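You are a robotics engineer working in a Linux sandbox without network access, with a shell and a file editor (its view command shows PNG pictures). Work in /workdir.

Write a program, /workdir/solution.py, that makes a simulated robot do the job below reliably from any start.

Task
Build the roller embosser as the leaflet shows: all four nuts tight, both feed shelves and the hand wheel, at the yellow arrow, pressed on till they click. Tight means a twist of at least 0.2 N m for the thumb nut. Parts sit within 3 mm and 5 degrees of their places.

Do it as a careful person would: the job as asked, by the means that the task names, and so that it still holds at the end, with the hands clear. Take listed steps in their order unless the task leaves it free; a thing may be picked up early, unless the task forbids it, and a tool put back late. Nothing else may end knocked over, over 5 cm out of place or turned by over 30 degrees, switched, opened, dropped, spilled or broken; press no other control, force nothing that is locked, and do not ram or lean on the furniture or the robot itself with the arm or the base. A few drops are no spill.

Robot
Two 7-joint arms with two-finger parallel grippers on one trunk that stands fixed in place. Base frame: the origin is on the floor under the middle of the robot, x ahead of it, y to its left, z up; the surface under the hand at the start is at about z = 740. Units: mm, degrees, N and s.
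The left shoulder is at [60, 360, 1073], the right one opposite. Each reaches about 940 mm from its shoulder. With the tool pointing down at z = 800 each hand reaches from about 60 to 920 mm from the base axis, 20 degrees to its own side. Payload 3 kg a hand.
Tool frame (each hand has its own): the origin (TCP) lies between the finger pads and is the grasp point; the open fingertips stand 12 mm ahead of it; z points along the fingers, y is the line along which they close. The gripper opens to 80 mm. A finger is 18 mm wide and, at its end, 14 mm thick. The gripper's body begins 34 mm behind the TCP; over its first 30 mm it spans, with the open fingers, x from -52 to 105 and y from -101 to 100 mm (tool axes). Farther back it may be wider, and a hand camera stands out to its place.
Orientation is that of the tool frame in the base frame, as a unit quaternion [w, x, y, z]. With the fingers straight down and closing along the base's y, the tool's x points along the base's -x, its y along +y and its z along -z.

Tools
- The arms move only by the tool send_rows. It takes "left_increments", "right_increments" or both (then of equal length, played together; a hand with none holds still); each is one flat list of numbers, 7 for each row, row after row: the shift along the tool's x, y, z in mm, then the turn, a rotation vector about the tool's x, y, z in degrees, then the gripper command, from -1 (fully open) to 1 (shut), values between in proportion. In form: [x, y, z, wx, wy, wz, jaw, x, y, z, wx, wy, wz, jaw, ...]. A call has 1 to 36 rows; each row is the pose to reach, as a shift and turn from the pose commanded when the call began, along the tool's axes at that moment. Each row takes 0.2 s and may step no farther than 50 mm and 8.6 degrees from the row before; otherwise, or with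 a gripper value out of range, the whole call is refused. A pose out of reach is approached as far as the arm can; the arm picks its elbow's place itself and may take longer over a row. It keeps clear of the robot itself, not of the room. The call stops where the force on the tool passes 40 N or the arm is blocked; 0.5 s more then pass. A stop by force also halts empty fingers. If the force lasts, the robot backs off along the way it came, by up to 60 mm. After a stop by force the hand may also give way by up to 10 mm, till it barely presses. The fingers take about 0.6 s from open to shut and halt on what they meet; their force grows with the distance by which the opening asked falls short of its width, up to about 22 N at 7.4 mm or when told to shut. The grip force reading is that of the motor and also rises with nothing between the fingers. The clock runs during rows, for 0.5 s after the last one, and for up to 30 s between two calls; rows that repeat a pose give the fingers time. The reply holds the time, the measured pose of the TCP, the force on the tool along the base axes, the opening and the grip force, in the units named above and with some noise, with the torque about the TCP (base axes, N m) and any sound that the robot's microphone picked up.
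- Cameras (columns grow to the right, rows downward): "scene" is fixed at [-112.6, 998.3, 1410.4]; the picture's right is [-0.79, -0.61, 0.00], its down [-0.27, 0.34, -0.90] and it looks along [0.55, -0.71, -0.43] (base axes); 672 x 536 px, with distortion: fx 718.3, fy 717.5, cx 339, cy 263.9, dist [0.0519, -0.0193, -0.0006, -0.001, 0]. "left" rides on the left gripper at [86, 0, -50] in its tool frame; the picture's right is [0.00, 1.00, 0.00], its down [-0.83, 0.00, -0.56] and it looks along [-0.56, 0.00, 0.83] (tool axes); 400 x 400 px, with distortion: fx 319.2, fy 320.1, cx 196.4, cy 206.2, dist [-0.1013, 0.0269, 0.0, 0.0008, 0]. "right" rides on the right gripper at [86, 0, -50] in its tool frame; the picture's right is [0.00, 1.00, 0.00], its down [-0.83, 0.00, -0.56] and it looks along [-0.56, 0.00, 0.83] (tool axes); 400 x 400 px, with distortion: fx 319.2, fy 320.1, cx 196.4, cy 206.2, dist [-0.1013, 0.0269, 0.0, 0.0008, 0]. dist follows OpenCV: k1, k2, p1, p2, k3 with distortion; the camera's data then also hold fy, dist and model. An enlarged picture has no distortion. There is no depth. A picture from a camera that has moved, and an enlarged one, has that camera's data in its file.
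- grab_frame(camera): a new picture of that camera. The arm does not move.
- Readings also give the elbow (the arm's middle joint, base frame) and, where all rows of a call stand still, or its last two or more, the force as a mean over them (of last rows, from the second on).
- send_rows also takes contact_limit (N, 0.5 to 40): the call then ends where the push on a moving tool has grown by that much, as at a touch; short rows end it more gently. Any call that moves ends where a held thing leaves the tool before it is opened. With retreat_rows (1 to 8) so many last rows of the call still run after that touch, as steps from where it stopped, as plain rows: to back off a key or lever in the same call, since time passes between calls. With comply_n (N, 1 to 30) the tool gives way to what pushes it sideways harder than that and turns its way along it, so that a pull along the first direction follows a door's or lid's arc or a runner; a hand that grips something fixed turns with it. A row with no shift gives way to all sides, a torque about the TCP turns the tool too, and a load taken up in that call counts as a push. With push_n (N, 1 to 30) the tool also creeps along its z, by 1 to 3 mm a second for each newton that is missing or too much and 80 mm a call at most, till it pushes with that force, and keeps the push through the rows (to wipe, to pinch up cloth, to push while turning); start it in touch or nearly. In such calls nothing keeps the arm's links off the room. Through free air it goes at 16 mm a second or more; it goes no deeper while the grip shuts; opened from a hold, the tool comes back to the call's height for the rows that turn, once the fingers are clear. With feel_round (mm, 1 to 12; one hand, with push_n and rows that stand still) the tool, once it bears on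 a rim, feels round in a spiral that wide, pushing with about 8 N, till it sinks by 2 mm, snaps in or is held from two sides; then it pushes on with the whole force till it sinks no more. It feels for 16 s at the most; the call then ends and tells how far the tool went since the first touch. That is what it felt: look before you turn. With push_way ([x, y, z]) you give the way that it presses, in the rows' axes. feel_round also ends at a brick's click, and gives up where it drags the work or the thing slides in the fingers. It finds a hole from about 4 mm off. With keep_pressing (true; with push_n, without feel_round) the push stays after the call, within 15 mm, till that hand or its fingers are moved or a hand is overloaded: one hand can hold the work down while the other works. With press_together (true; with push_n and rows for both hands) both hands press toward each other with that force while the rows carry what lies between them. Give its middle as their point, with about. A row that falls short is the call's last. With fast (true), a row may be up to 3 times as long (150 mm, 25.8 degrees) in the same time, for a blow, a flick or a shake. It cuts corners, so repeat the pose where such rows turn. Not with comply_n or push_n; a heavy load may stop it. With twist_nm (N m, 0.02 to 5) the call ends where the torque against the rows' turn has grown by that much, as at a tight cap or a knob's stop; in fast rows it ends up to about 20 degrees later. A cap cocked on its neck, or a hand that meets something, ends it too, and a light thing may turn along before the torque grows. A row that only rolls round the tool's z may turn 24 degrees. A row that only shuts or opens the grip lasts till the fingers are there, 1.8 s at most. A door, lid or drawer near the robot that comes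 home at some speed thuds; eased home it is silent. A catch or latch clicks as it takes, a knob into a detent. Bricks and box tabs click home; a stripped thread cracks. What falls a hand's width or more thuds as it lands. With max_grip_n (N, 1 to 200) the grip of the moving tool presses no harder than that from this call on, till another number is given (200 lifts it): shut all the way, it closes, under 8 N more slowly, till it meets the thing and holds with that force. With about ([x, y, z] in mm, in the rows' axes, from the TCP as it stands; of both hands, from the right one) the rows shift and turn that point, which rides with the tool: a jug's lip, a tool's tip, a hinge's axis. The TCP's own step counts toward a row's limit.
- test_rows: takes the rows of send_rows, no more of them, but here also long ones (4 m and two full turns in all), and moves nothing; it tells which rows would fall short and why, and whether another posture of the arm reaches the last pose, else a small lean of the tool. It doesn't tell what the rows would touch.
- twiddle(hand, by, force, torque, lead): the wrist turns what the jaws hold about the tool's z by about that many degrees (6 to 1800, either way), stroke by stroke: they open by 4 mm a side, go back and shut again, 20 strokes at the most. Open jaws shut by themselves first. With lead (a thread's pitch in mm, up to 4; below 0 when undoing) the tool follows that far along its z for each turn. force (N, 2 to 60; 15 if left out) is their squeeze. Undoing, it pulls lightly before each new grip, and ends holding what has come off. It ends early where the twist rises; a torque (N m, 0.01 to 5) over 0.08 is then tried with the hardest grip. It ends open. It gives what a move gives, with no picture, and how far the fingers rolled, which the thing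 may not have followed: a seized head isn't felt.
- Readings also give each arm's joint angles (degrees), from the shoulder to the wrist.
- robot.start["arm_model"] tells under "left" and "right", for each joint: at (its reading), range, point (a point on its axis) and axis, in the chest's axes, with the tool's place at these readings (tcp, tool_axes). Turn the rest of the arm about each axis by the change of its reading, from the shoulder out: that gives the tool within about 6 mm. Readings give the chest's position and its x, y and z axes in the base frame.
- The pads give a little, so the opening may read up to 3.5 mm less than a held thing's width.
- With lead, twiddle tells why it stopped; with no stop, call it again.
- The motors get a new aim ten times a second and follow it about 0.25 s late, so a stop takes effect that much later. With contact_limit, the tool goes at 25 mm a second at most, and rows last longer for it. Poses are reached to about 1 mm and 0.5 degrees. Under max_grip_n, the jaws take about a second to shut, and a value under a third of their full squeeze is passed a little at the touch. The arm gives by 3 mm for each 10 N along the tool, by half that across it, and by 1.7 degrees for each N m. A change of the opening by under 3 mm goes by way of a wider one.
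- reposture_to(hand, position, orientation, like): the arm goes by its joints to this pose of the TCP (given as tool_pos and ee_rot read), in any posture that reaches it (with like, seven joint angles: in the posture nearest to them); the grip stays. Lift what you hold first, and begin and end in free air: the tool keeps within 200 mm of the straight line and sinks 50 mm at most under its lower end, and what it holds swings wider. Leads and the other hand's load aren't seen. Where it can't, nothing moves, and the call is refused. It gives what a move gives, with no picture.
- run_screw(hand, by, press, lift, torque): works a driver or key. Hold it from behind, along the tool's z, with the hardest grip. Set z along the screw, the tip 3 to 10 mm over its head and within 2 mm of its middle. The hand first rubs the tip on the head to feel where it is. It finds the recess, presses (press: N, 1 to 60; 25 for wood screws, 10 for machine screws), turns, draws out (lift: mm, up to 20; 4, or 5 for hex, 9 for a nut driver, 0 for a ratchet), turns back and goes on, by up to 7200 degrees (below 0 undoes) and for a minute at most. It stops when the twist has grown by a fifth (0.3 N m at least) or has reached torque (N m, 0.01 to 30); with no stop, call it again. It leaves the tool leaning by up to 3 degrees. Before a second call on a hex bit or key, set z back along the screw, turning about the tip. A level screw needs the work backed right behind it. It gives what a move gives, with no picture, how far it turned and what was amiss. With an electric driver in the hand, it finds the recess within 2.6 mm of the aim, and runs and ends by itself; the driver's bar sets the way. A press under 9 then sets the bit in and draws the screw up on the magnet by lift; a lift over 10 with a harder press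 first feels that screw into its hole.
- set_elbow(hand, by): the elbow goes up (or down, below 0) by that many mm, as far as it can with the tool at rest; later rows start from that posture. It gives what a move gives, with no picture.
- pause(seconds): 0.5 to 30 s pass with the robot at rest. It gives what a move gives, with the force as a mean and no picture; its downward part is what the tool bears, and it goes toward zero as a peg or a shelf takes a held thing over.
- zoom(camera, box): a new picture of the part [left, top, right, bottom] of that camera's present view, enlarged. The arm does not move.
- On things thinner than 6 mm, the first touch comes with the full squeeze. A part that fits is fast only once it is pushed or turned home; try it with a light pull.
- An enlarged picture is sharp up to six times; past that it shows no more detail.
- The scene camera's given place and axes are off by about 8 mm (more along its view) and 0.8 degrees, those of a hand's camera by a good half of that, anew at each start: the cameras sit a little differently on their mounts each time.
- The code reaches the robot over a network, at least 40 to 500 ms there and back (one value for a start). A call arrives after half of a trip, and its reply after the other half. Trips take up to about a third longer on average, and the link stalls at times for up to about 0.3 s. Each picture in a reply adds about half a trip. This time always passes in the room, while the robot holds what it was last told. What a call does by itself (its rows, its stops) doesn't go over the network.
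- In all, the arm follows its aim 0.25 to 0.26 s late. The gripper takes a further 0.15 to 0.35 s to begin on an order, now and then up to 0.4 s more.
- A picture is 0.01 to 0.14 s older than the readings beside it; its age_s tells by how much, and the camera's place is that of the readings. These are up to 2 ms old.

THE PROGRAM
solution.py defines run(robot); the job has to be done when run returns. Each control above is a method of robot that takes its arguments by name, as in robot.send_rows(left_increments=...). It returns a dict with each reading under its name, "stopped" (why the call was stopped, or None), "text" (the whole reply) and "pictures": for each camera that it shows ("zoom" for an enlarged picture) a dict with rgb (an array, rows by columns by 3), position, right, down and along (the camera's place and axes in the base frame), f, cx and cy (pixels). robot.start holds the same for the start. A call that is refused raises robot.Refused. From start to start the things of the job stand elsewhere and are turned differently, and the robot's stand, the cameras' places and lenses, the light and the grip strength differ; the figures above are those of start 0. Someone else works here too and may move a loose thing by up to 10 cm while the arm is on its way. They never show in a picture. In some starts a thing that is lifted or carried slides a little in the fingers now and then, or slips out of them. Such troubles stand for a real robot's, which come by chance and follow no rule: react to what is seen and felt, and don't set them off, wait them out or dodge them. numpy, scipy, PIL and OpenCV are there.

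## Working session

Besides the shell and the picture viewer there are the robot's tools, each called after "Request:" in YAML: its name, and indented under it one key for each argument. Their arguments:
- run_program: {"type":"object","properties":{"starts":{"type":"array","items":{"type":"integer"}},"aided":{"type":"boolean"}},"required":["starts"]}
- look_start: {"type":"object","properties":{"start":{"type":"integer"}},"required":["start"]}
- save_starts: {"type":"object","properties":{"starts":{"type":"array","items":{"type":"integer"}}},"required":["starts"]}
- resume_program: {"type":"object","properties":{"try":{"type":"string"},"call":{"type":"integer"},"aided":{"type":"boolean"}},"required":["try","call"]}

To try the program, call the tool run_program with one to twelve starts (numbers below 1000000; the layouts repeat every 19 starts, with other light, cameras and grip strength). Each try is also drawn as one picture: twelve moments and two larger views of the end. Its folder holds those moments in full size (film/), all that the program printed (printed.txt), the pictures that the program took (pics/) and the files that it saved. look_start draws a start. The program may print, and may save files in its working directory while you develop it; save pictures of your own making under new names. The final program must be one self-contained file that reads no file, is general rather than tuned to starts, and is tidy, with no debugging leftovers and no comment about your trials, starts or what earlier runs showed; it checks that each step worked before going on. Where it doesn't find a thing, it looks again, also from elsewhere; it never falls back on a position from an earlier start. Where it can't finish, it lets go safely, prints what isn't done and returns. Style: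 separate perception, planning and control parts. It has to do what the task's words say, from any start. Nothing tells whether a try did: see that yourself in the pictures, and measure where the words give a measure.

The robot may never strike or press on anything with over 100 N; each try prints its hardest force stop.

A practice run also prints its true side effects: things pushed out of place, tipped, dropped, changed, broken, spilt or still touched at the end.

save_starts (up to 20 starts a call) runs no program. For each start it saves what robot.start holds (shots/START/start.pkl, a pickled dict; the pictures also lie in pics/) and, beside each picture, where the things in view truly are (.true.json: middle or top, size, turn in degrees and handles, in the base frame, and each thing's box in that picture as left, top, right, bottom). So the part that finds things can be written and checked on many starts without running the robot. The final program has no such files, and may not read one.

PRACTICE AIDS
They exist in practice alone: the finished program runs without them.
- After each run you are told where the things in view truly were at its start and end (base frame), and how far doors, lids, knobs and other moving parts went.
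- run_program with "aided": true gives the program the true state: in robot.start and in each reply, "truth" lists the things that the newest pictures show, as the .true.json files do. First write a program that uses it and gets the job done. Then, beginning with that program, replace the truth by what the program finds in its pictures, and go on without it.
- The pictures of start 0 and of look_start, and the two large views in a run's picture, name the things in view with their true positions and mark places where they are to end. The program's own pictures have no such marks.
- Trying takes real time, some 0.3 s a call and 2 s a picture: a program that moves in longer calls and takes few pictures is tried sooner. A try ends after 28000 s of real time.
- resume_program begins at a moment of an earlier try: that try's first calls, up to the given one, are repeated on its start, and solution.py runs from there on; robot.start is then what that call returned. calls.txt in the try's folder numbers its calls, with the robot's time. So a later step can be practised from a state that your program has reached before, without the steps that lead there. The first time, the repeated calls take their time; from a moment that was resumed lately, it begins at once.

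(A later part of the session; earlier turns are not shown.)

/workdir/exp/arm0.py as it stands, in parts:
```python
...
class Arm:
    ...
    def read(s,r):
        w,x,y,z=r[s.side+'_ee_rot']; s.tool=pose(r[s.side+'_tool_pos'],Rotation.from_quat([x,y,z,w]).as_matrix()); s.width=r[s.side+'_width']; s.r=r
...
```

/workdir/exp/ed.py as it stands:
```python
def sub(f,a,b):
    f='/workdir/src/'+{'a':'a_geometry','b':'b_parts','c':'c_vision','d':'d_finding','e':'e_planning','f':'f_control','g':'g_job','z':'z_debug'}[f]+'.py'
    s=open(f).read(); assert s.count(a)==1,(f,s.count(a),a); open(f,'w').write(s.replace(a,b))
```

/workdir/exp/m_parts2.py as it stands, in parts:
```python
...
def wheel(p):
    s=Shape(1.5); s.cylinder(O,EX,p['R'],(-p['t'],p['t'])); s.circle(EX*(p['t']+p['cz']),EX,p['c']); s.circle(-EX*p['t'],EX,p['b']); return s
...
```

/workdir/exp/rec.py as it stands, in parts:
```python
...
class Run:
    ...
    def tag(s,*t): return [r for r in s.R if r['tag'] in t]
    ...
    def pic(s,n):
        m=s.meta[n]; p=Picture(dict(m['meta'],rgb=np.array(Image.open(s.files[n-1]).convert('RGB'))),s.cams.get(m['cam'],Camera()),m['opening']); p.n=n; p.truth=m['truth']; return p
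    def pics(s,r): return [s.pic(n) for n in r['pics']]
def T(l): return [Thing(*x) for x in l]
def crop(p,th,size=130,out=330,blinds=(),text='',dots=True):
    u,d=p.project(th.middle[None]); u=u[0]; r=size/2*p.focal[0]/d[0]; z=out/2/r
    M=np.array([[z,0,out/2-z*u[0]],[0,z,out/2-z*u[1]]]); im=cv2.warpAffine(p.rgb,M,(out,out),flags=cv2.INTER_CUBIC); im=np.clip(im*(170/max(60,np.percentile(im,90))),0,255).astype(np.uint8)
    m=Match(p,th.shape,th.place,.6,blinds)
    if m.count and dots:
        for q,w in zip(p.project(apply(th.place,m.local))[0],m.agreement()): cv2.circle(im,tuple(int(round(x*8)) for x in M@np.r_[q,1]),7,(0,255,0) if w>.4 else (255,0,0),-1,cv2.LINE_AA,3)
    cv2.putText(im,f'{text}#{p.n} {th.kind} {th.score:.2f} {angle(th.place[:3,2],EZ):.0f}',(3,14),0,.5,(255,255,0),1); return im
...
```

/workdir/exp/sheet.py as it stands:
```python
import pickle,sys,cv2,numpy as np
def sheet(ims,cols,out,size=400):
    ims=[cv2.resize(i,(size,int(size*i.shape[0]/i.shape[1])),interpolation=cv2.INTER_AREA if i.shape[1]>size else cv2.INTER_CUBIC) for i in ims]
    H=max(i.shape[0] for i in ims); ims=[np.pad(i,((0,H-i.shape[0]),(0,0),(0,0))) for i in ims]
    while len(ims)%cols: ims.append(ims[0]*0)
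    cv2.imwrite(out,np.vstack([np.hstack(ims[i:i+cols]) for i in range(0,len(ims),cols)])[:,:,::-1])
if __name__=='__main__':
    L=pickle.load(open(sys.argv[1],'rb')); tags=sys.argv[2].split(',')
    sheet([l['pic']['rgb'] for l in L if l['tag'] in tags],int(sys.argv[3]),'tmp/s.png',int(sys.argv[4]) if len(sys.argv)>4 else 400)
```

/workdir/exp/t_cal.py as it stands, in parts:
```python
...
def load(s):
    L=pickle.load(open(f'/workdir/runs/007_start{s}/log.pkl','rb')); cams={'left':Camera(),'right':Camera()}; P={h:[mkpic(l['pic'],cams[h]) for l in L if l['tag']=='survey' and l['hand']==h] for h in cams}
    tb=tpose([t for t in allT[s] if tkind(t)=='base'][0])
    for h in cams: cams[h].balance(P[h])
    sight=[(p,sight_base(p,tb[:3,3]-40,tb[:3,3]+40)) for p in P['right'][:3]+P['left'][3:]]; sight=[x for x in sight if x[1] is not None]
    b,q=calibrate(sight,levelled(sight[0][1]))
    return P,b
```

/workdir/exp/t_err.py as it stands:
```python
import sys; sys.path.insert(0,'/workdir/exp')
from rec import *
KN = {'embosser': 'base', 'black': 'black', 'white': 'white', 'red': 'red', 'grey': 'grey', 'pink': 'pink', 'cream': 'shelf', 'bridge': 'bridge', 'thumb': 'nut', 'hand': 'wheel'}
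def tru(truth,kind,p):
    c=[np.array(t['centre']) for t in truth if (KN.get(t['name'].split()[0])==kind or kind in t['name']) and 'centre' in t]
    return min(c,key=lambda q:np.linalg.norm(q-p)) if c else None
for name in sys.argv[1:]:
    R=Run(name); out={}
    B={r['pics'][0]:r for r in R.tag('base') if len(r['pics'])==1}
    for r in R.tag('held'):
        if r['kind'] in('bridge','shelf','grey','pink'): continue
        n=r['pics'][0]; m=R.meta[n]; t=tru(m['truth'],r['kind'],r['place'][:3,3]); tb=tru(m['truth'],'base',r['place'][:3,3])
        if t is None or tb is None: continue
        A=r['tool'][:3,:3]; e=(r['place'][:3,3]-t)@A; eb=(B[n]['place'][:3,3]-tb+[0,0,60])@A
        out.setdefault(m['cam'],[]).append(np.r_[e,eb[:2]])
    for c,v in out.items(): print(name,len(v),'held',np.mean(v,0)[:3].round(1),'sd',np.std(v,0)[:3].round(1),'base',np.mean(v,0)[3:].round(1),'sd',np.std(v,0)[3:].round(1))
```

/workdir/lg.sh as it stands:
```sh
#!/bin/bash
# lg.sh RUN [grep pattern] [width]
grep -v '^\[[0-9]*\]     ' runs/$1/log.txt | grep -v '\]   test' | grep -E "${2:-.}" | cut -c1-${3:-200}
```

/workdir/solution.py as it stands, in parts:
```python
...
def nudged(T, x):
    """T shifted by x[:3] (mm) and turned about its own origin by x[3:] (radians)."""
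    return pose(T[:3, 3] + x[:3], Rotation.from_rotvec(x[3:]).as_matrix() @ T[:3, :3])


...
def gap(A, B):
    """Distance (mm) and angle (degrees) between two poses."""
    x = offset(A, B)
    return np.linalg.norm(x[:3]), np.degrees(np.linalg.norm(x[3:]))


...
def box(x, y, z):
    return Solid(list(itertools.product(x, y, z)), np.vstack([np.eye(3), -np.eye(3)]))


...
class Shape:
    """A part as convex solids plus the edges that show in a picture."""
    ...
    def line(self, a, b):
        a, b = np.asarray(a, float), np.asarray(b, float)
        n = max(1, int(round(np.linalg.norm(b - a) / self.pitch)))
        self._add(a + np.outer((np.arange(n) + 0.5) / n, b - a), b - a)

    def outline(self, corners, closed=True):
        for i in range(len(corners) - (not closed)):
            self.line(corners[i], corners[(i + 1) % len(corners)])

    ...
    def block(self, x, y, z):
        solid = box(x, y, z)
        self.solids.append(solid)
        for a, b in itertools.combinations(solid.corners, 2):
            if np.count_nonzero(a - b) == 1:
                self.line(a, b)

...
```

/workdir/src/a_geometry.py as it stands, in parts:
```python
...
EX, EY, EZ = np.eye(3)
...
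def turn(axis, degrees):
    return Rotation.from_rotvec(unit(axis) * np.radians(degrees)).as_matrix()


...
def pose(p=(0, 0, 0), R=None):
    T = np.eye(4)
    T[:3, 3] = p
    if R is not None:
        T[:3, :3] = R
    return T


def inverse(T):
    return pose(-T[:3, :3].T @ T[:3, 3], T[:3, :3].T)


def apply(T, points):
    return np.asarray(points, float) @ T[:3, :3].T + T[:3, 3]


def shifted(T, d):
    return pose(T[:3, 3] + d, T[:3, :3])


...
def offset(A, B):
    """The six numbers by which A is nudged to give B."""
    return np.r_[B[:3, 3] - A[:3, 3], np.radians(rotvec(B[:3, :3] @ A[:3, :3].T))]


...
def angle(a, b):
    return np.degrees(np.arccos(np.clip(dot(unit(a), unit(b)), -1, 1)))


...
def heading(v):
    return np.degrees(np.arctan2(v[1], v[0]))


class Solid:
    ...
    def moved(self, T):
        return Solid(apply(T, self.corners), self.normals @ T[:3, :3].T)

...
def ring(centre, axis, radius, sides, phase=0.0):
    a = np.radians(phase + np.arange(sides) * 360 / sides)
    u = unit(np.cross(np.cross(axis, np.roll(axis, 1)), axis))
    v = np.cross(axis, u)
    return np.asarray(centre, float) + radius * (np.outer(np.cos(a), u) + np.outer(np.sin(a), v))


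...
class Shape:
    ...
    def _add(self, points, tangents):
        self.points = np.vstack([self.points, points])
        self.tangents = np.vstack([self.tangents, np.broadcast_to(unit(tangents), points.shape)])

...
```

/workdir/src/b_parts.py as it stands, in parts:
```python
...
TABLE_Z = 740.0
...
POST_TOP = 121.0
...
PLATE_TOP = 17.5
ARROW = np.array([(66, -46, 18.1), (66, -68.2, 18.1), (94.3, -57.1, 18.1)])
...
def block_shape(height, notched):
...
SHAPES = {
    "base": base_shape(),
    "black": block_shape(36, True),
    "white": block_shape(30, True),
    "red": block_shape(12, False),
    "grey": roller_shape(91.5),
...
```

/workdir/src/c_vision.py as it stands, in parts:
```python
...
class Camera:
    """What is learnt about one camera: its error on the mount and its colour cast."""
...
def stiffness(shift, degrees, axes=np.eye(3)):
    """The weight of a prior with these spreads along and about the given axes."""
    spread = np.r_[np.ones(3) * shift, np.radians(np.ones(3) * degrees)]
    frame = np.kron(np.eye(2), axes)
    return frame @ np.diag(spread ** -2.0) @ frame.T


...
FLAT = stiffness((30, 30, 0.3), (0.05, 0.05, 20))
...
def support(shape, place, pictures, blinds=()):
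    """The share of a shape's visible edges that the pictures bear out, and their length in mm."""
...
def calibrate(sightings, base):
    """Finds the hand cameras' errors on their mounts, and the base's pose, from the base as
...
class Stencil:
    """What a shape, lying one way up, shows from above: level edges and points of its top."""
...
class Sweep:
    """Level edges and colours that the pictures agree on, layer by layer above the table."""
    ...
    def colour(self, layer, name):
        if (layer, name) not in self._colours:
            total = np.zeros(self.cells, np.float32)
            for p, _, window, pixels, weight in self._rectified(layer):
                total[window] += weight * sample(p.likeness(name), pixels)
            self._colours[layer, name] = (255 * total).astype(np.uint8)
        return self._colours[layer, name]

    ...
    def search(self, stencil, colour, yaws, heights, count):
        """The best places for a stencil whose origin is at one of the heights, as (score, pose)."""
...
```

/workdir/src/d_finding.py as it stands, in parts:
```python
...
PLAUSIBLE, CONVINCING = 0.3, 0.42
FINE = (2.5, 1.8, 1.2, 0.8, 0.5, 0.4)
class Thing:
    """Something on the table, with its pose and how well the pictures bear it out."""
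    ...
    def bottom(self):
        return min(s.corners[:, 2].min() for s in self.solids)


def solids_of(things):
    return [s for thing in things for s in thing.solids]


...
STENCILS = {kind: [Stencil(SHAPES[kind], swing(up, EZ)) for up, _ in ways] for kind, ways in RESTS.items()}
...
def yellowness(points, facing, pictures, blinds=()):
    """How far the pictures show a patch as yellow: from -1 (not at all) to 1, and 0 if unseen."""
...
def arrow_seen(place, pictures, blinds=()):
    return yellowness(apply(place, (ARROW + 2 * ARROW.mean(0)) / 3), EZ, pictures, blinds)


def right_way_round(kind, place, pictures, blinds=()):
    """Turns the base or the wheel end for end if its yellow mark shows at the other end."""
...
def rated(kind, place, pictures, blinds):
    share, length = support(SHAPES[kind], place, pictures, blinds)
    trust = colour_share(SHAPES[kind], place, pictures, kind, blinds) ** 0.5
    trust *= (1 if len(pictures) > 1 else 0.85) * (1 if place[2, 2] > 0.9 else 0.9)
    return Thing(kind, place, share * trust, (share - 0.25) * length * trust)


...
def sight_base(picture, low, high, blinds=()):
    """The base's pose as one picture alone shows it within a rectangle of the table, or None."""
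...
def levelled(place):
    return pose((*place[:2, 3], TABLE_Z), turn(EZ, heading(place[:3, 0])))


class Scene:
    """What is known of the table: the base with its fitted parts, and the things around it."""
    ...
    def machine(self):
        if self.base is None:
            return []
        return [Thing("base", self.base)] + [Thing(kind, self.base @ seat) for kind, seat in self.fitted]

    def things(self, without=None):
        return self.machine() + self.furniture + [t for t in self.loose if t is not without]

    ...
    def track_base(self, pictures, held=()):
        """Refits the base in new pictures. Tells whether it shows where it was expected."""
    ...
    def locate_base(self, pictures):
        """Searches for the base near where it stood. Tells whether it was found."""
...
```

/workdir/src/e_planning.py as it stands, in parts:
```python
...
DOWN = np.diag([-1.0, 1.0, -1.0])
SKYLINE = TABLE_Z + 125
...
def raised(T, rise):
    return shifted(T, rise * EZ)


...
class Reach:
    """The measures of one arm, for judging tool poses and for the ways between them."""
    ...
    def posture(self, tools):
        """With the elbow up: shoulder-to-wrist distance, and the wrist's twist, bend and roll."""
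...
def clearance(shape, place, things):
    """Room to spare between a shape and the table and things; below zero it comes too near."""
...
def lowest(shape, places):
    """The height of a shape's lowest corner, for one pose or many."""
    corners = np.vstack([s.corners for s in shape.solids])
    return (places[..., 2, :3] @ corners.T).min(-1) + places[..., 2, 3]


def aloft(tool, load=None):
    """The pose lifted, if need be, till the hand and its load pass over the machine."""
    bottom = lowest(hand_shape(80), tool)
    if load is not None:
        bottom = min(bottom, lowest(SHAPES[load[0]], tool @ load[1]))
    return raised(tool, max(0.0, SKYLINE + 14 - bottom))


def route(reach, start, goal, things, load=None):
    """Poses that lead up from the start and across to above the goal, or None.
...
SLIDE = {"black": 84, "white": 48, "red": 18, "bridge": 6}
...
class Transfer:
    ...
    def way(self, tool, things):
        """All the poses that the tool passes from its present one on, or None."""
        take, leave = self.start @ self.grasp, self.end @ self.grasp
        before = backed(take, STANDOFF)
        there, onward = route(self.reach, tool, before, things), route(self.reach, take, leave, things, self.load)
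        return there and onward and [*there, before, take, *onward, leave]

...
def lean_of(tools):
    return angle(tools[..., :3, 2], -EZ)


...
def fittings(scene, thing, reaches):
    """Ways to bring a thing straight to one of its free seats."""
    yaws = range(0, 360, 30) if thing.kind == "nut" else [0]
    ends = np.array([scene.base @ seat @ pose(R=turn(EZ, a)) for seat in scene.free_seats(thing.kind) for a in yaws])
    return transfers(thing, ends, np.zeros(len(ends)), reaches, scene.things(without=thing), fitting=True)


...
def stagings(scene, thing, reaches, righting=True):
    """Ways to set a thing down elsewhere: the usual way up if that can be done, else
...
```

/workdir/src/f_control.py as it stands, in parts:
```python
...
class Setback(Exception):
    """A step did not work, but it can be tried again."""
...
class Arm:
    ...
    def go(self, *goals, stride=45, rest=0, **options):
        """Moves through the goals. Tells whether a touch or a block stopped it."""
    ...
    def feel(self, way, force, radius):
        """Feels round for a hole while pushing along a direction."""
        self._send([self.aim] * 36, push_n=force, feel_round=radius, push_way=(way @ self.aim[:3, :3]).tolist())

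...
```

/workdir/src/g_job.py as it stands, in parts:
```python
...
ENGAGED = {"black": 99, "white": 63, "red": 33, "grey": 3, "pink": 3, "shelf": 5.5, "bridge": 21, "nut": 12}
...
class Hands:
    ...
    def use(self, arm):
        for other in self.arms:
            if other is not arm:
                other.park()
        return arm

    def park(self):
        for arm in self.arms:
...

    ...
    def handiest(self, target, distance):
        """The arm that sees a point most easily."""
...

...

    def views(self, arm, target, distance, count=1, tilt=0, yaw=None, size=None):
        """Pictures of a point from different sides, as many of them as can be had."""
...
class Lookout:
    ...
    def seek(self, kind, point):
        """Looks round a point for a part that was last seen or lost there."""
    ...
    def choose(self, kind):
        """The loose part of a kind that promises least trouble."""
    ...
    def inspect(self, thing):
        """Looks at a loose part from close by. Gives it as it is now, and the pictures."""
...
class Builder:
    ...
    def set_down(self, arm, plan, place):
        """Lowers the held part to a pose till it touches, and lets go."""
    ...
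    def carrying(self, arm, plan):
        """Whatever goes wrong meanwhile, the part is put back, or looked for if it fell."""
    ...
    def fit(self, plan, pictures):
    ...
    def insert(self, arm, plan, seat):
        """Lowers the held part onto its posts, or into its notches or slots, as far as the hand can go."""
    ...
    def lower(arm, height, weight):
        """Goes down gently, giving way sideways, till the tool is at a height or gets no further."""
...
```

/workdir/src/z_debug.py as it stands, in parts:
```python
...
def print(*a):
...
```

```bash
cd /workdir; cat > exp/t_15.py <<'EOF'
import sys; sys.path.insert(0,'/workdir/exp')
from rec import *
R=Run('018_start15'); ims=[]
mid=np.array([t['centre'] for t in R.pic(18).truth if 'embosser' in t['name']][0],float); print(mid)
for n in (11,12,13,14,18,19,20,21):
    p=R.pic(n); p.camera.cast=R.meta[n]['cast']
    prior = stiffness(8, (0.5, 0.5, 5))
    g = Sweep([p], mid-45, mid+45).search(STENCILS["base"][0], "base", np.arange(0, 180, 3), [TABLE_Z], 2)
    fits=[fit(SHAPES["base"], x, [p], prior) for _,x in g]
    print(n,p.camera.cast.round(2),[round(s,2) for s,_ in g],[(round(s,2),T[:3,3].round(),round(arrow_seen(right_way_round('base',T,[p]),[p]),2)) for T,s in fits])
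    ims.append(p.rgb)
sheet(ims,4,'tmp/a.png',330)
EOF
python exp/t_15.py
```

```text
[557. -76. 800.]
11 [-0.07  0.02] [0.32, 0.22] [(0.76, array([555., -73., 732.]), np.float64(-0.29)), (0.27, array([531., -74., 731.]), np.float64(-0.87))]
12 [-0.07  0.02] [0.37, 0.16] [(0.75, array([553., -77., 732.]), np.float64(0.77)), (0.15, array([526., -57., 737.]), np.float64(-0.79))]
13 [-0.07  0.02] [0.35, 0.21] [(0.77, array([560., -74., 732.]), np.float64(0.98)), (0.26, array([533., -76., 732.]), np.float64(-0.79))]
14 [-0.07  0.02] [0.19, 0.15] [(0.72, array([555., -70., 734.]), np.float64(-0.51)), (0.13, array([ 532., -108.,  739.]), np.float64(-0.48))]
18 [-0.06  0.02] [0.24, 0.15] [(0.78, array([547., -75., 753.]), np.float64(0.95)), (0.18, array([521., -80., 745.]), np.float64(-0.78))]
19 [-0.06  0.02] [0.23, 0.16] [(0.28, array([548., -66., 743.]), np.float64(0.8)), (0.23, array([580., -89., 738.]), np.float64(-0.76))]
20 [-0.06  0.02] [0.25, 0.2] [(0.53, array([558., -84., 748.]), np.float64(0.93)), (0.18, array([528., -86., 744.]), np.float64(-0.83))]
21 [-0.06  0.02] [0.16, 0.14] [(0.34, array([554., -82., 740.]), np.float64(-0.45)), (0.16, array([577., -59., 739.]), np.float64(-0.47))]
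```

View /workdir/tmp/a.png

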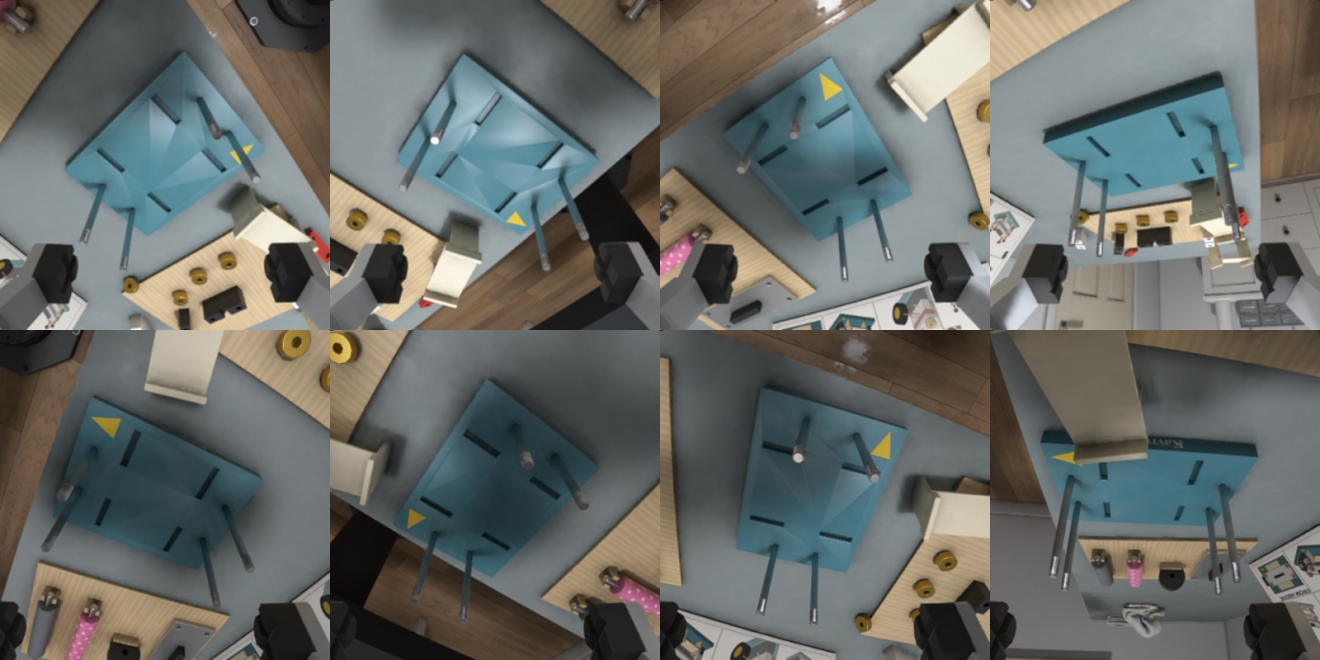

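```bash
cd /workdir; cat > exp/t_b.py <<'EOF'
import sys; sys.path.insert(0,'/workdir/exp')
from rec import *
s=pickle.load(open('shots/0/start.pkl','rb'))
print([ (j['range']) for j in s['arm_model']['right']['joints']] if 'joints' in s['arm_model']['right'] else s['arm_model']['right'])
R=Run('018_start0'); b=[r for r in R.tag('base') if r['pics']==[78]][0]
th=Thing('base',b['place']); bl=solids_of(T(b['others']))
ims=[R.pic(78).rgb]+[crop(R.pic(n),th,300,400,bl[:-2]) for n in (79,80)]
R=Run('018_start3'); ims+=[R.pic(n).rgb for n in R.tag('again')[-1]['pics']]+[R.pic(6).rgb]
sheet(ims,3,'tmp/a.png',400)
r=R.tag('noplan')[-1]; print([(k,p[:3,3].round(),round(heading(p[:3,0]))) for k,p,s in r['loose']])
EOF
python exp/t_b.py; ./lg.sh 018_start3 . 200 | awk -F'[][]' '($2>304 && $2<404)'; grep test runs/018_start3/log.txt | tail -3
```

```text
{'at': [14.72, -4.48, 5.02, 130.91, 0.49, 53.55, 19.41], 'range': [[-164.0, 164.0], [-99.0, 99.0], [-164.0, 164.0], [6.0, 174.0], [-164.0, 164.0], [-33.0, 179.0], [-209.0, 119.0]], 'point': [[60.0, -360.0, 0.0], [60.0, -360.0, 0.0], [36.1, -366.3, 315.0], [113.5, -338.5, 321.5], [450.8, -218.7, 159.7], [450.8, -218.7, 159.7], [533.8, -189.4, 52.7]], 'axis': [[0.0, 0.0, 1.0], [-0.254, 0.9672, 0.0], [-0.0756, -0.0199, 0.9969], [-0.3375, 0.9413, -0.0068], [0.7586, 0.2677, -0.5941], [-0.3328, 0.943, 0.0], [0.0001, 0.0, -1.0]], 'slides': [False, False, False, False, False, False, False], 'tcp': [533.8, -189.4, -47.3], 'tool_axes': [[-1.0, -0.0005, -0.0001], [-0.0005, 1.0, 0.0], [0.0001, 0.0, -1.0]]}
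[('bridge', array([ 549., -486.,  750.]), 80), ('shelf', array([301., 261., 771.]), 150), ('shelf', array([285.,  16., 778.]), 96), ('red', array([664.,  83., 744.]), 97), ('white', array([ 300., -141.,  755.]), 34), ('white', array([446., -40., 762.]), 150), ('pink', array([ 375., -462.,  766.]), -90), ('red', array([319., 128., 753.]), 121), ('nut', array([393., -26., 753.]), -75), ('nut', array([ 579., -232.,  746.]), 8), ('nut', array([ 607., -143.,  745.]), -10), ('nut', array([533., -31., 753.]), -2), ('wheel', array([495., 135., 775.]), -90), ('grey', array([ 310., -460.,  766.]), 90)]
[323] FIND 2s {'grey': 1} [36, 37] grey 0.53 [310, -461, 766] t0
[323] AGAIN grey 3s [36, 37] 0.55 [309.7, -460.1, 766.0] y90.0 t0.3 d[-0.2, -0.0, 0.1][-0.5, 0.0, -0.0] TRUE[311.0, -461.0, 767.0] y180.0 t90
[323] PLAN 0s None
[323] PLAN 0s None
[337] AGAIN wheel 0s [38, 39] 0.75 [450.6, -459.4, 773.1] y-90.2 t1.4 d[1.2, 0.7, -2.3][2.9, -0.0, 0.7] 
[337] PLAN 3s wheel arm-1 w54/72 lean 1>0 to [495.0, 135.0, 775.0] y-90.0 t0.0 grasp[0.0, 0.0, 0.0]
[337] PRINT grey roller: moving a hand wheel out of its way
[346] CONF 40 [-0.3, -0.2, 0.5][-0.3, 0.1, 0.2] 
[383] FIND 1s {'grey': 1} [41, 42] grey 0.50 [309, -461, 766] t0
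[383] AGAIN grey 2s [41, 42] 0.56 [309.4, -459.9, 766.1] y90.1 t0.3 d[-0.3, 0.2, 0.0][-0.0, -0.0, 0.1] TRUE[311.0, -461.0, 767.0] y180.0 t90
[383] PLAN 0s None
[383] PLAN 0s None
[383] PRINT grey roller: the fingers can't get at it
[402] FIND 1s {'grey': 1} [43, 44] grey 0.50 [309, -461, 766] t0
[402] AGAIN grey 2s [43, 44] 0.55 [309.4, -460.0, 766.2] y90.1 t0.3 d[0.1, -0.1, 0.2][0.0, 0.0, 0.0] TRUE[311.0, -461.0, 767.0] y180.0 t90
[402] PLAN 0s None
[402] PLAN 0s None
[402] PRINT grey roller: the fingers can't get at it
```

View /workdir/tmp/a.png

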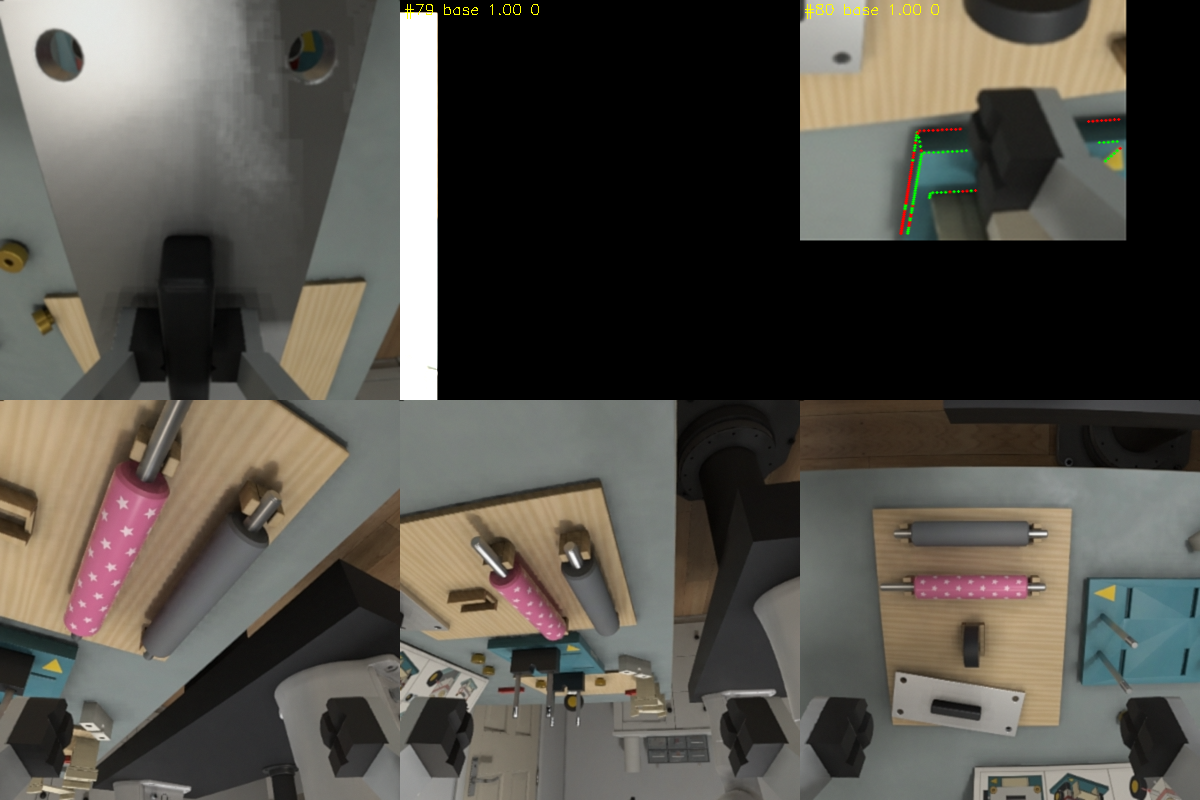

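```bash
cd /workdir; cat exp/ed.py
cat > tmp/e1.py <<'EOF'
import sys; sys.path.insert(0,'/workdir/exp')
from ed import sub
sub('d','''def sight_base(picture, low, high, blinds=()):
    """The base's pose as one picture alone shows it within a rectangle of the table, or None."""
    prior = stiffness(8, (0.5, 0.5, 5))
    guesses = Sweep([picture], low, high).search(STENCILS["base"][0], "base", np.arange(0, 180, 3), [TABLE_Z], 2)
    fits = [fit(SHAPES["base"], guess, [picture], prior, blinds=blinds) for _, guess in guesses]
    place, score = max(fits, key=lambda f: f[1], default=(None, 0))
    if score < 0.5:
        return None
    place = right_way_round("base", place, [picture], blinds)
    return place if arrow_seen(place, [picture], blinds) > 0.2 else None
''','''def sight_base(pictures, low, high):
    """Pairs of a picture and the base's pose as that picture alone shows it, within a rectangle
    of the table. The cameras need not be calibrated. The clearest sighting comes first."""
    prior, seen = stiffness(8, (0.5, 0.5, 5)), []
    for picture in pictures:
        sweep = Sweep([picture], low, high)
        guesses = [guess for z in TABLE_Z + np.array([-12, 0, 12])
                   for _, guess in sweep.search(STENCILS["base"][0], "base", np.arange(0, 180, 3), [z], 2)]
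        fits = [fit(SHAPES["base"], guess, [picture], prior, (7, 5, 4, 3, 2, 1.2, 0.8, 0.5)) for guess in guesses]
        place, score = max(fits, key=lambda f: f[1], default=(None, 0))
        if score > 0.5:
            seen.append((rated("base", place, [picture], ()).evidence, picture, place))
    seen = [(picture, place) for _, picture, place in sorted(seen, key=lambda s: -s[0])]
    seen = [(p, T if T[:3, 0] @ seen[0][1][:3, 0] > 0 else T @ END_FOR_END) for p, T in seen]
    votes = sum(arrow_seen(T, p) - arrow_seen(T @ END_FOR_END, p) for p, T in seen)
    return seen if votes > 0 else [(p, T @ END_FOR_END) for p, T in seen]
''')
sub('d','''def arrow_seen(place, pictures, blinds=()):
    return yellowness(apply(place, (ARROW + 2 * ARROW.mean(0)) / 3), EZ, pictures, blinds)


def right_way_round(kind, place, pictures, blinds=()):
    """Turns the base or the wheel end for end if its yellow mark shows at the other end."""
    def mark(T):
        if kind == "base":
            return arrow_seen(T, pictures, blinds)
        return yellowness(apply(T, ring(9.2 * EX, EX, 9.5, 8)), T[:3, 0], pictures, blinds)

    return max((place, place @ pose(R=turn(EZ, 180))), key=mark)
''','''def arrow_seen(base, picture):
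    return yellowness(apply(base, (ARROW + 2 * ARROW.mean(0)) / 3), EZ, [picture])


def cap_seen(wheel, pictures, blinds):
    return yellowness(apply(wheel, ring(9.2 * EX, EX, 9.5, 8)), wheel[:3, 0], pictures, blinds)
''')
sub('d','''        place = right_way_round(kind, place, pictures, blinds)
    return rated''','''        place = max((place, place @ END_FOR_END), key=lambda T: cap_seen(T, pictures, blinds))
    return rated''')
sub('d','''FINE = (2.5, 1.8, 1.2, 0.8, 0.5, 0.4)
''','''FINE = (2.5, 1.8, 1.2, 0.8, 0.5, 0.4)
END_FOR_END = pose(R=turn(EZ, 180))
''')
sub('d','''    def bottom(self):
        return min(s.corners[:, 2].min() for s in self.solids)
''','''    def bottom(self):
        return min(s.corners[:, 2].min() for s in self.solids)

    def top(self):
        return max(s.corners[:, 2].max() for s in self.solids)
''')
sub('d','''        """Refits the base in new pictures. Tells whether it shows where it was expected."""
        blinds = solids_of(self.machine()[1:] + list(held) + self.loose)
        prior''','''        """Refits the base in new pictures. Gives False if they show that it isn't where it was."""
        blinds = solids_of(self.machine()[1:] + list(held) + self.loose)
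        if support(SHAPES["base"], self.base, pictures, blinds)[1] < 60:
            return True
        prior''')
sub('d','''    def neighbours(self, thing, radius):''','''    def lies_on_machine(self, thing):
        x, y, z = np.abs(apply(inverse(self.base), thing.middle))
        return y < 75 and (x < 100 or (x < 135 and z > 60))

    def neighbours(self, thing, radius):''')
sub('e','''(span < 712) & (span > 235)''','''(span < 712) & (span > 170)''')
sub('e','''    tall = [t for t in things if t.kind == "leaflet"]
''','''    tall = [t for t in things if t.top() > SKYLINE + 4]
''')
sub('e','''        if all(lowest(s, T) > SKYLINE + 4 and clearance(s, T, tall) > -6 for s, T in bodies):
            if all(225 < reach.posture(T)[0] < 716 for T in samples):''','''        if all(lowest(s, T) > SKYLINE + 4 and clearance(s, T, tall, card_margin=8) > 0 for s, T in bodies):
            if all(160 < reach.posture(T)[0] < 716 for T in samples):''')
sub('e','''def clearance(shape, place, things):''','''def clearance(shape, place, things, card_margin=14.0):''')
sub('e','''{"leaflet": 14.0, "board": 1.2}''','''{"leaflet": card_margin, "board": 1.2}''')
sub('e','''        there, onward = route(self.reach, tool, before, things), route(self.reach, take, leave, things, self.load)
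''','''        there = route(self.reach, tool, before, things)
        onward = route(self.reach, take, leave, [t for t in things if t is not self.thing], self.load)
''')
sub('e','''"grey": (11, 0), "pink": (11, 0),''','''"grey": (26, 0), "pink": (26, 0),''')
sub('g','''        seen = [(p, sight_base(p, (300, -350), (750, 300))) for p in pictures]
        seen = [rated("base", T, [p], ()) for p, T in seen if T is not None]
        if not seen:
            return False
        sightings, pictures, middle = [], [], max(seen, key=lambda t: t.evidence).middle
        for arm in self.hands.arms[::-1]:
            self.hands.use(arm)
            far = self.hands.views(arm, middle + 40 * EZ, 300, count=4, tilt=5)
            seen = [(p, T) for p, T in ((p, sight_base(p, middle - 45, middle + 45)) for p in far) if T is not None]
            if len(seen) < 2:
                return False
            sightings += seen
            pictures += far + self.hands.views(arm, middle + 70 * EZ, 170, count=3)
        base = calibrate(sightings, levelled(sightings[0][1]))[0]
        fits = [(p, *fit(SHAPES["base"], base, [p], stiffness(2, 0.5))) for p in pictures]
        sightings = [(p, T) for p, T, score in fits if score > 0.5]
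        if len({p.camera for p, _ in sightings}) < 2:
            return False
        self.scene.base, score = calibrate(sightings, levelled(base))
        return score > 0.5

    def relocate_base(self, arm):
        middle = self.scene.base[:3, 3]
        for distance in (260, 400):
            if self.scene.locate_base(self.hands.views(arm, middle + 30 * EZ, distance, count=2)):
                return
        raise Setback("the base doesn't show where it was")
''','''        sightings = sight_base(pictures, (300, -350), (750, 300))
        if not sightings:
            return False
        far, near, middle = [], [], levelled(sightings[0][1])[:3, 3]
        for arm in self.hands.arms[::-1]:
            self.hands.use(arm)
            far += self.hands.views(arm, middle + 40 * EZ, 300, count=4, tilt=5)
            near += self.hands.views(arm, middle + 70 * EZ, 170, count=3)
        sightings = sight_base(far, middle - 45, middle + 45)
        if len({p.camera for p, _ in sightings}) < 2:
            return False
        base = calibrate(sightings, levelled(sightings[0][1]))[0]
        fits = [(p, *fit(SHAPES["base"], base, [p], stiffness(2, 0.5))) for p in far + near]
        sightings = [(p, T) for p, T, score in fits if score > 0.5]
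        if any(sum(p.camera is arm.camera for p, _ in sightings) < 3 for arm in self.hands.arms):
            return False
        base, score = calibrate(sightings, levelled(base))
        self.scene.base = base if score > 0.5 else None
        return score > 0.5

    def check_base(self):
        """Makes sure of where the base stands, and searches for it if it has been shifted."""
        above = self.scene.base[:3, 3] + (POST_TOP + 5) * EZ
        arm = self.hands.handiest(above, 170)
        for distance in (170, 300):
            pictures = self.hands.views(arm, above, distance, count=2, tilt=15)
            if pictures and (self.scene.track_base(pictures) or self.scene.locate_base(pictures)):
                self.base_in_doubt = False
                return
        raise Setback("the base doesn't show where it was")
''')
sub('g','''        self.mistakes = []

''','''        self.mistakes = []
        self.base_in_doubt = False

''')
sub('g','''        """The loose part of a kind that promises least trouble."""
        for _ in range(3):
            known = [t for t in self.scene.loose if t.kind == kind]
            if known:
                return min(known, key=lambda t: t.troubles + angle(t.place[:3, 2], EZ) / 60 - t.score)
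''','''        """The loose part of a kind that lies on the machine, or else promises least trouble."""
        def rank(thing):
            trouble = thing.troubles + angle(thing.place[:3, 2], EZ) / 60 - thing.score
            return not self.scene.lies_on_machine(thing), trouble

        for _ in range(3):
            known = [t for t in self.scene.loose if t.kind == kind]
            if known:
                return min(known, key=rank)
''')
sub('g','''        self.hands.park()
        thing = self.lookout.choose(kind)
''','''        self.hands.park()
        if self.lookout.base_in_doubt:
            self.lookout.check_base()
            self.hands.park()
        thing = self.lookout.choose(kind)
''')
sub('g','''        if place is None:
            raise Setback("it has been moved")
''','''        if place is None:
            self.scene.loose.remove(thing)
            arm.go(raised(aloft(arm.aim), 30))
            self.lookout.seek(thing.kind, thing.middle)
            raise Setback("it has been moved")
''')
sub('g','''        clicks = arm.clicks
        with self.carrying(arm, plan):
            if kind == "wheel":''','''        clicks, self.lookout.base_in_doubt = arm.clicks, True
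        with self.carrying(arm, plan):
            if kind == "wheel":''')
sub('g','''        scene.fitted.append((kind, inverse(scene.base) @ part.place))
''','''        scene.fitted.append((kind, inverse(scene.base) @ part.place))
        self.lookout.base_in_doubt = False
''')
sub('g','''                self.set_down(arm, plan, plan.start)
                self.lookout.relocate_base(arm)
                raise Setback("the base had to be looked for")
''','''                raise Setback("the base doesn't show where it was")
''')
sub('g','''            if arm.tool[2, 3] - seated[2, 3] < ENGAGED[kind]:
                return
            arm.go''','''            if arm.tool[2, 3] - seated[2, 3] < ENGAGED[kind]:
                for radius in (1.5, 2.5):
                    if kind in SLIDE and arm.tool[2, 3] - height > 3.5:
                        arm.feel(-EZ, 5, radius)
                        self.lower(arm, height, weight)
                return
            arm.go''')
sub('g','''        """Moves a loose neighbour out of the way."""
        for other in self.scene.neighbours(thing, 140):
            if next(stagings(self.scene, other, self.hands.reaches), None) is not None:
                other, pictures = self.lookout.inspect(other)
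''','''        """Moves a loose neighbour out of the way."""
        for other in blockers(self.scene, thing, self.hands.reaches):
            if next(stagings(self.scene, other, self.hands.reaches), None) is not None:
                other, pictures = self.lookout.inspect(other)
''')
sub('e','''def release_height(''','''def blockers(scene, thing, reaches):
    """The neighbours whose removal may let the fingers get at a thing, the surest first."""
    def helps(gone):
        rest = copy.copy(scene)
        rest.loose = [t for t in scene.loose if t not in gone]
        return next(itertools.chain(fittings(rest, thing, reaches), stagings(rest, thing, reaches)), None) is not None

    near = scene.neighbours(thing, 140)
    if helps(near):
        yield from (other for other in near if helps([other]))
        yield from near


def release_height(''')
sub('a','import contextlib\n','import contextlib\nimport copy\n')
EOF
python tmp/e1.py; cat > exp/t_15.py <<'EOF'
import sys,time; sys.path.insert(0,'/workdir/exp')
from rec import *
R=Run('018_start15'); mid=np.array([557,-76,740.])
ps=[R.pic(n) for n in (11,12,13,14,18,19,20,21)]
cams={}
for p in ps: p.camera=cams.setdefault(R.meta[p.n]['cam'],Camera()); p.camera.cast=R.meta[p.n]['cast']
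t=time.time(); s=sight_base(ps,mid-45,mid+45); print(time.time()-t,[(p.n,T[:3,3].round(),round(heading(T[:3,0]))) for p,T in s])
b,sc=calibrate(s,levelled(s[0][1])); print(b[:3,3],sc,[offset(np.eye(4),c.error).round(3) for c in cams.values()])
t=time.time(); s=sight_base([R.pic(n) for n in range(1,11)],(300, -350), (750, 300)); print(time.time()-t,[(p.n,T[:3,3].round(),round(heading(T[:3,0]))) for p,T in s])
R=Run('018_start3'); r=R.tag('noplan')[-1]; sc=Scene(); sc.base=r['base']; sc.fitted=r['fitted']; sc.furniture=T(r['furniture']); sc.loose=T(r['loose']); sc.cradles=T(r['cradles'])
th=[t for t in sc.loose if t.kind=='grey'][0]; rs=[Reach(1),Reach(-1)]
for p in itertools.islice(fittings(sc,th,rs),8): print(p.reach.sign,p.grasp[:3,3].round(),lean_of(p.start@p.grasp).round(),np.round(p.reach.posture(p.start@p.grasp)),np.round(p.reach.posture(aloft(p.start@p.grasp,p.load))),p.way(pose((400,600*p.reach.sign,1080),DOWN),sc.things()) is not None)
EOF
python exp/t_15.py
```

```text
def sub(f,a,b):
    f='/workdir/src/'+{'a':'a_geometry','b':'b_parts','c':'c_vision','d':'d_finding','e':'e_planning','f':'f_control','g':'g_job','z':'z_debug'}[f]+'.py'
    s=open(f).read(); assert s.count(a)==1,(f,s.count(a),a); open(f,'w').write(s.replace(a,b))
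32.35768413543701 [(18, array([547., -75., 753.]), -177), (12, array([553., -77., 732.]), -177), (11, array([555., -73., 732.]), -177), (20, array([555., -85., 753.]), -177), (19, array([555., -65., 753.]), -177), (13, array([560., -74., 732.]), -177), (21, array([546., -65., 748.]), -177), (14, array([555., -70., 734.]), -177)]
[556.68376382 -75.6297401  739.48506116] 0.72904455604536 [array([-3.430e+00,  2.014e+00, -7.595e+00, -2.000e-03, -0.000e+00,
        2.000e-03]), array([ 7.4160e+00, -1.0760e+00,  1.4085e+01,  2.0000e-03,  4.0000e-03,
       -0.0000e+00])]
18.518189668655396 [(7, array([555., -72., 731.]), -177), (8, array([555., -72., 732.]), -177), (4, array([552., -84., 753.]), -177), (9, array([557., -73., 732.]), -177)]
-1 [40.  0.  1.] 0.0 [ 221.    3.   -5. -122.] [ 200.    0.   30. -119.] True
-1 [15.  0.  1.] 5.0 [ 269.   37.    6. -154.] [ 197.    6.   34. -123.] True
-1 [0. 0. 1.] 5.0 [ 303.   18.    8. -132.] [ 191.    6.   34. -120.] True
-1 [15.  0.  1.] 0.0 [ 211.    2.   -6. -117.] [ 189.    0.   31. -114.] True
-1 [-0.  0.  1.] 5.0 [303.  18.   8.  48.] [191.   6.  34.  60.] True
-1 [40.  0.  5.] 0.0 [ 219.    3.   -4. -122.] [ 200.    0.   31. -119.] True
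-1 [-0.  0.  1.] 10.0 [230.  68.   9.  -7.] [200.  12.  37.  53.] True
-1 [15.  0.  5.] 5.0 [ 249.   49.    5. -167.] [ 198.    6.   35. -123.] True
```

```bash
cd /workdir; cat > tmp/e2.py <<'EOF'
import sys; sys.path.insert(0,'/workdir/exp')
from ed import sub
sub('c','''            self.found = pixels[seen] + self.miss[:, None] * self.normals
            spacing = shape.pitch * share[seen] / self.pixel_mm
            apart = pixels[seen, None] - pixels[seen]
            across = (apart * self.normals[:, None]).sum(2) ** 2
            lengthwise = ((apart ** 2).sum(2) - across) / np.maximum(spacing, 2)[:, None] ** 2
            crowd = np.exp(-across / 4 - np.pi * lengthwise).sum(1)
            self.length = np.maximum(spacing, 2) * self.pixel_mm / crowd
''','''            self.pixels = pixels[seen]
            self.found = self.pixels + self.miss[:, None] * self.normals
            self.spacing = np.maximum(shape.pitch * share[seen] / self.pixel_mm, 2)

    @functools.cached_property
    def length(self):
        """The mm of edge that each point stands for; edges that coincide in the picture count once."""
        apart = self.pixels[:, None] - self.pixels
        across = (apart * self.normals[:, None]).sum(2) ** 2
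        lengthwise = ((apart ** 2).sum(2) - across) / self.spacing[:, None] ** 2
        return self.spacing * self.pixel_mm / np.exp(-across / 4 - np.pi * lengthwise).sum(1)
''')
sub('d','''np.arange(0, 180, 3), [z], 2)]''','''np.arange(0, 180, 3), [z], 1)]''')
EOF
python tmp/e2.py; cat > exp/t_inset.py <<'EOF'
import sys; sys.path.insert(0,'/workdir/exp')
from rec import *
import importlib, b_parts
from t_errlib import tru
def shape(height,notched,a,b,c):
    s=block_shape(height,notched); P=s.points.copy(); h=height/2
    for i,(lim,d) in enumerate(((10,a),(37,b),(h,c))):
        m=np.abs(np.abs(P[:,i])-lim)<1e-6; P[m,i]-=np.sign(P[m,i])*d
    s.points=P; return s
D=[]
for name in ('018_start0','018_start4','018_start8','018_start9','018_start10','018_start13'):
    R=Run(name); B={r['pics'][0]:r for r in R.tag('base') if len(r['pics'])==1}
    for r in R.tag('held'):
        if r['kind'] not in('black','white','red'): continue
        n=r['pics'][0]; m=R.meta[n]; t=tru(m['truth'],r['kind'],r['place'][:3,3]); tb=tru(m['truth'],'base',r['place'][:3,3])
        if t is None or tb is None: continue
        eb=(B[n]['place'][:3,3]-tb)*[1,1,0]
        if np.linalg.norm(eb)<3: D.append((r,R.pic(n),t+eb))
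for ins in [(0,0,0),(.2,.2,.2),(.35,.35,.35),(.5,.5,.5),(0.15,.4,.15)]:
    out=''
    for k,(h,no) in dict(black=(36,True),white=(30,True),red=(12,False)).items():
        s=shape(h,no,*ins); E=[]
        for r,p,t in D:
            if r['kind']!=k: continue
            pl,sc=fit(s,r['place'],[p],stiffness((3, 0.8, 3), (0.7, 4, 0.7), r['tool'][:3,:3]),FINE); E.append(np.r_[(pl[:3,3]-t)@r['tool'][:3,:3],sc])
        out+=f" {k} {np.mean(E,0).round(2)} sd{np.std(E,0)[:3].round(1)}"
    print(ins,out)
EOF
sed -n '1,6p' exp/t_err.py > exp/t_errlib.py; python exp/t_inset.py
```

```text
(0, 0, 0)  black [-0.99  0.05  0.66  0.85] sd[0.4 0.5 0.5] white [-0.54  0.04  0.58  0.83] sd[0.4 0.3 0.8] red [-1.    0.02  0.82  0.9 ] sd[0.4 0.5 0.4]
(0.2, 0.2, 0.2)  black [-0.11  0.04 -0.05  0.85] sd[0.5 0.5 0.5] white [ 0.38  0.04 -0.15  0.83] sd[0.4 0.3 0.8] red [ 0.22  0.02 -0.21  0.89] sd[0.4 0.5 0.4]
(0.35, 0.35, 0.35)  black [-0.91  0.    0.74  0.  ] sd[0.6 0.5 0.6] white [-0.26  0.01  0.56  0.  ] sd[0.4 0.3 0.8] red [-1.    0.02  0.83  0.  ] sd[0.4 0.5 0.4]
(0.5, 0.5, 0.5)  black [-0.61 -0.03  0.72  0.  ] sd[0.8 0.5 0.5] white [-0.07 -0.03  0.55  0.  ] sd[0.4 0.4 0.8] red [-1.    0.02  0.83  0.  ] sd[0.4 0.5 0.4]
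(0.15, 0.4, 0.15)  black [-0.1   0.04  0.13  0.84] sd[0.5 0.5 0.6] white [ 0.43  0.04 -0.06  0.83] sd[0.3 0.3 0.8] red [ 0.1   0.03 -0.02  0.89] sd[0.4 0.5 0.4]
```

```bash
cd /workdir; cat > tmp/e3.py <<'EOF'
import sys; sys.path.insert(0,'/workdir/exp')
from ed import sub
sub('b','''    s, h = Shape(2.0), height / 2
''','''    """A block's edges are rounded, so they show a little inside its full size."""
    s, (d, w, h) = Shape(2.0), np.array([10, 37, height / 2]) - 0.17
''')
sub('b','''        s.block((-10, 10), (-37, 37), (-h, h))
        return s
    s.solids += [box((-10, 10), (-37, 37), (-h, h - 10.3)),
                 box((-10, 10), (5.4, 37), (-h, h)), box((-10, 10), (-37, -5.4), (-h, h))]
    side = [(37, -h), (37, h), (7, h), (5.4, h - 1.6), (5.4, h - 4.9), (4.7, h - 7.6), (2.7, h - 9.6)]
    side += [(0, h - 10.3)] + [(-y, z) for y, z in side[::-1]]
    for x in (10, -10):
        s.outline([(x, y, z) for y, z in side])
    for y, z in side[:3] + side[-3:]:
        s.line((-10, y, z), (10, y, z))
''','''        s.block((-d, d), (-w, w), (-h, h))
        return s
    s.solids += [box((-d, d), (-w, w), (-h, h - 10.1)),
                 box((-d, d), (5.4, w), (-h, h)), box((-d, d), (-w, -5.4), (-h, h))]
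    side = [(w, -h), (w, h), (7, h), (5.4, h - 1.5), (5.4, h - 4.7), (4.7, h - 7.4), (2.7, h - 9.4)]
    side += [(0, h - 10.1)] + [(-y, z) for y, z in side[::-1]]
    for x in (d, -d):
        s.outline([(x, y, z) for y, z in side])
    for y, z in side[:3] + side[-3:]:
        s.line((-d, y, z), (d, y, z))
''')
EOF
python tmp/e3.py; cat > exp/t_loc.py <<'EOF'
import sys,time; sys.path.insert(0,'/workdir/exp')
from rec import *
for name in ('018_start4','018_start8','018_start9','018_start10'):
    R=Run(name); r=[x for x in R.tag('base') if len(x['pics'])==3][-1]
    sc=Scene(); sc.base=r['place']; o=T(r['others']); sc.fitted=[(t.kind,inverse(sc.base)@t.place) for t in o if sc.lies_on_machine(t)]; ps=R.pics(r)[1:]
    true=sc.base; sc.base=nudged(true,np.array([30,-25,0,0,0,.2])); t=time.time()
    print(name,len(sc.fitted),sc.track_base(ps),sc.locate_base(ps),np.round(gap(sc.base,true),1),round(time.time()-t))
EOF
python exp/t_loc.py; ./dev.sh; python -c "import ast;ast.parse(open('solution.py').read())"; cat dev.sh mk.sh
```

```text
018_start4 8 False False [39.1 11.5] 1
018_start8 10 False False [39.1 11.5] 0
018_start9 10 False False [39.1 11.5] 1
018_start10 8 False False [39.1 11.5] 0
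#!/bin/sh
cd /workdir; ./mk.sh src/[a-g]_*.py src/z_debug.py "$@"; python -m pyflakes solution.py 2>/dev/null | head; cd tmp && python -c "
import sys; sys.path.insert(0,'..'); import solution"
#!/bin/sh
cat "$@" | grep -v '# module$' > /workdir/solution.py
```

```bash
cd /workdir; cat > tmp/e4.py <<'EOF'
import sys; sys.path.insert(0,'/workdir/exp')
from ed import sub
sub('a','''    def edges(self, eye):
        """Edge points and tangents, with''','''    def include(self, other, T):
        self.solids += [s.moved(T) for s in other.solids]
        self.tubes += [(apply(T, spine), T[:3, :3] @ axis, radius) for spine, axis, radius in other.tubes]
        self._add(apply(T, other.points), other.tangents @ T[:3, :3].T)

    def edges(self, eye):
        """Edge points and tangents, with''')
sub('c','''    """What a shape, lying one way up, shows from above: level edges and points of its top."""

    def __init__(self, shape, R, highest=105):''','''    """What a shape, lying one way up, shows from above: level edges, and points that have its colour."""

    def __init__(self, shape, R, highest=105, coloured_up_to=105):''')
sub('c','''tops = tops[tops[:, 2] + self.rise < highest]''','''tops = tops[tops[:, 2] + self.rise < coloured_up_to]''')
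sub('d','''        before, middle = self.base, self.base[:3, 3]
        guesses = Sweep(pictures, middle - 130, middle + 130).search(
            STENCILS["base"][0], "base", heading(before[:3, 0]) + np.arange(-60, 61, 3), [TABLE_Z], 3)
        for _, guess in guesses:
            self.base = fit(SHAPES["base"], guess, pictures, FLAT)[0]
            if self.track_base(pictures):
                return True
        self.base = before
        return False
''','''        whole, middle = Shape(3.0), self.base[:3, 3]
        for kind, seat in [("base", np.eye(4)), *self.fitted]:
            whole.include(SHAPES[kind], seat)
        stencil = Stencil(whole, np.eye(3), coloured_up_to=PLATE_TOP + 1)
        yaws = heading(self.base[:3, 0]) + np.arange(-45, 46, 3)
        guesses = Sweep(pictures, middle - 130, middle + 130).search(stencil, "base", yaws, [TABLE_Z], 4)
        fits = [fit(whole, guess, pictures, FLAT, (6, 4, 3, 2, 1.2, 0.8)) for _, guess in guesses]
        place, score = max(fits, key=lambda f: f[1], default=(None, 0))
        if score > CONVINCING:
            self.base = place
        return score > CONVINCING and self.track_base(pictures)
''')
EOF
python tmp/e4.py; python exp/t_loc.py
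```

```text
018_start4 8 False True [0.3 0. ] 5
018_start8 10 False False [39.1 11.5] 7
018_start9 10 False False [39.1 11.5] 3
018_start10 8 False True [0.4 0.1] 4
```

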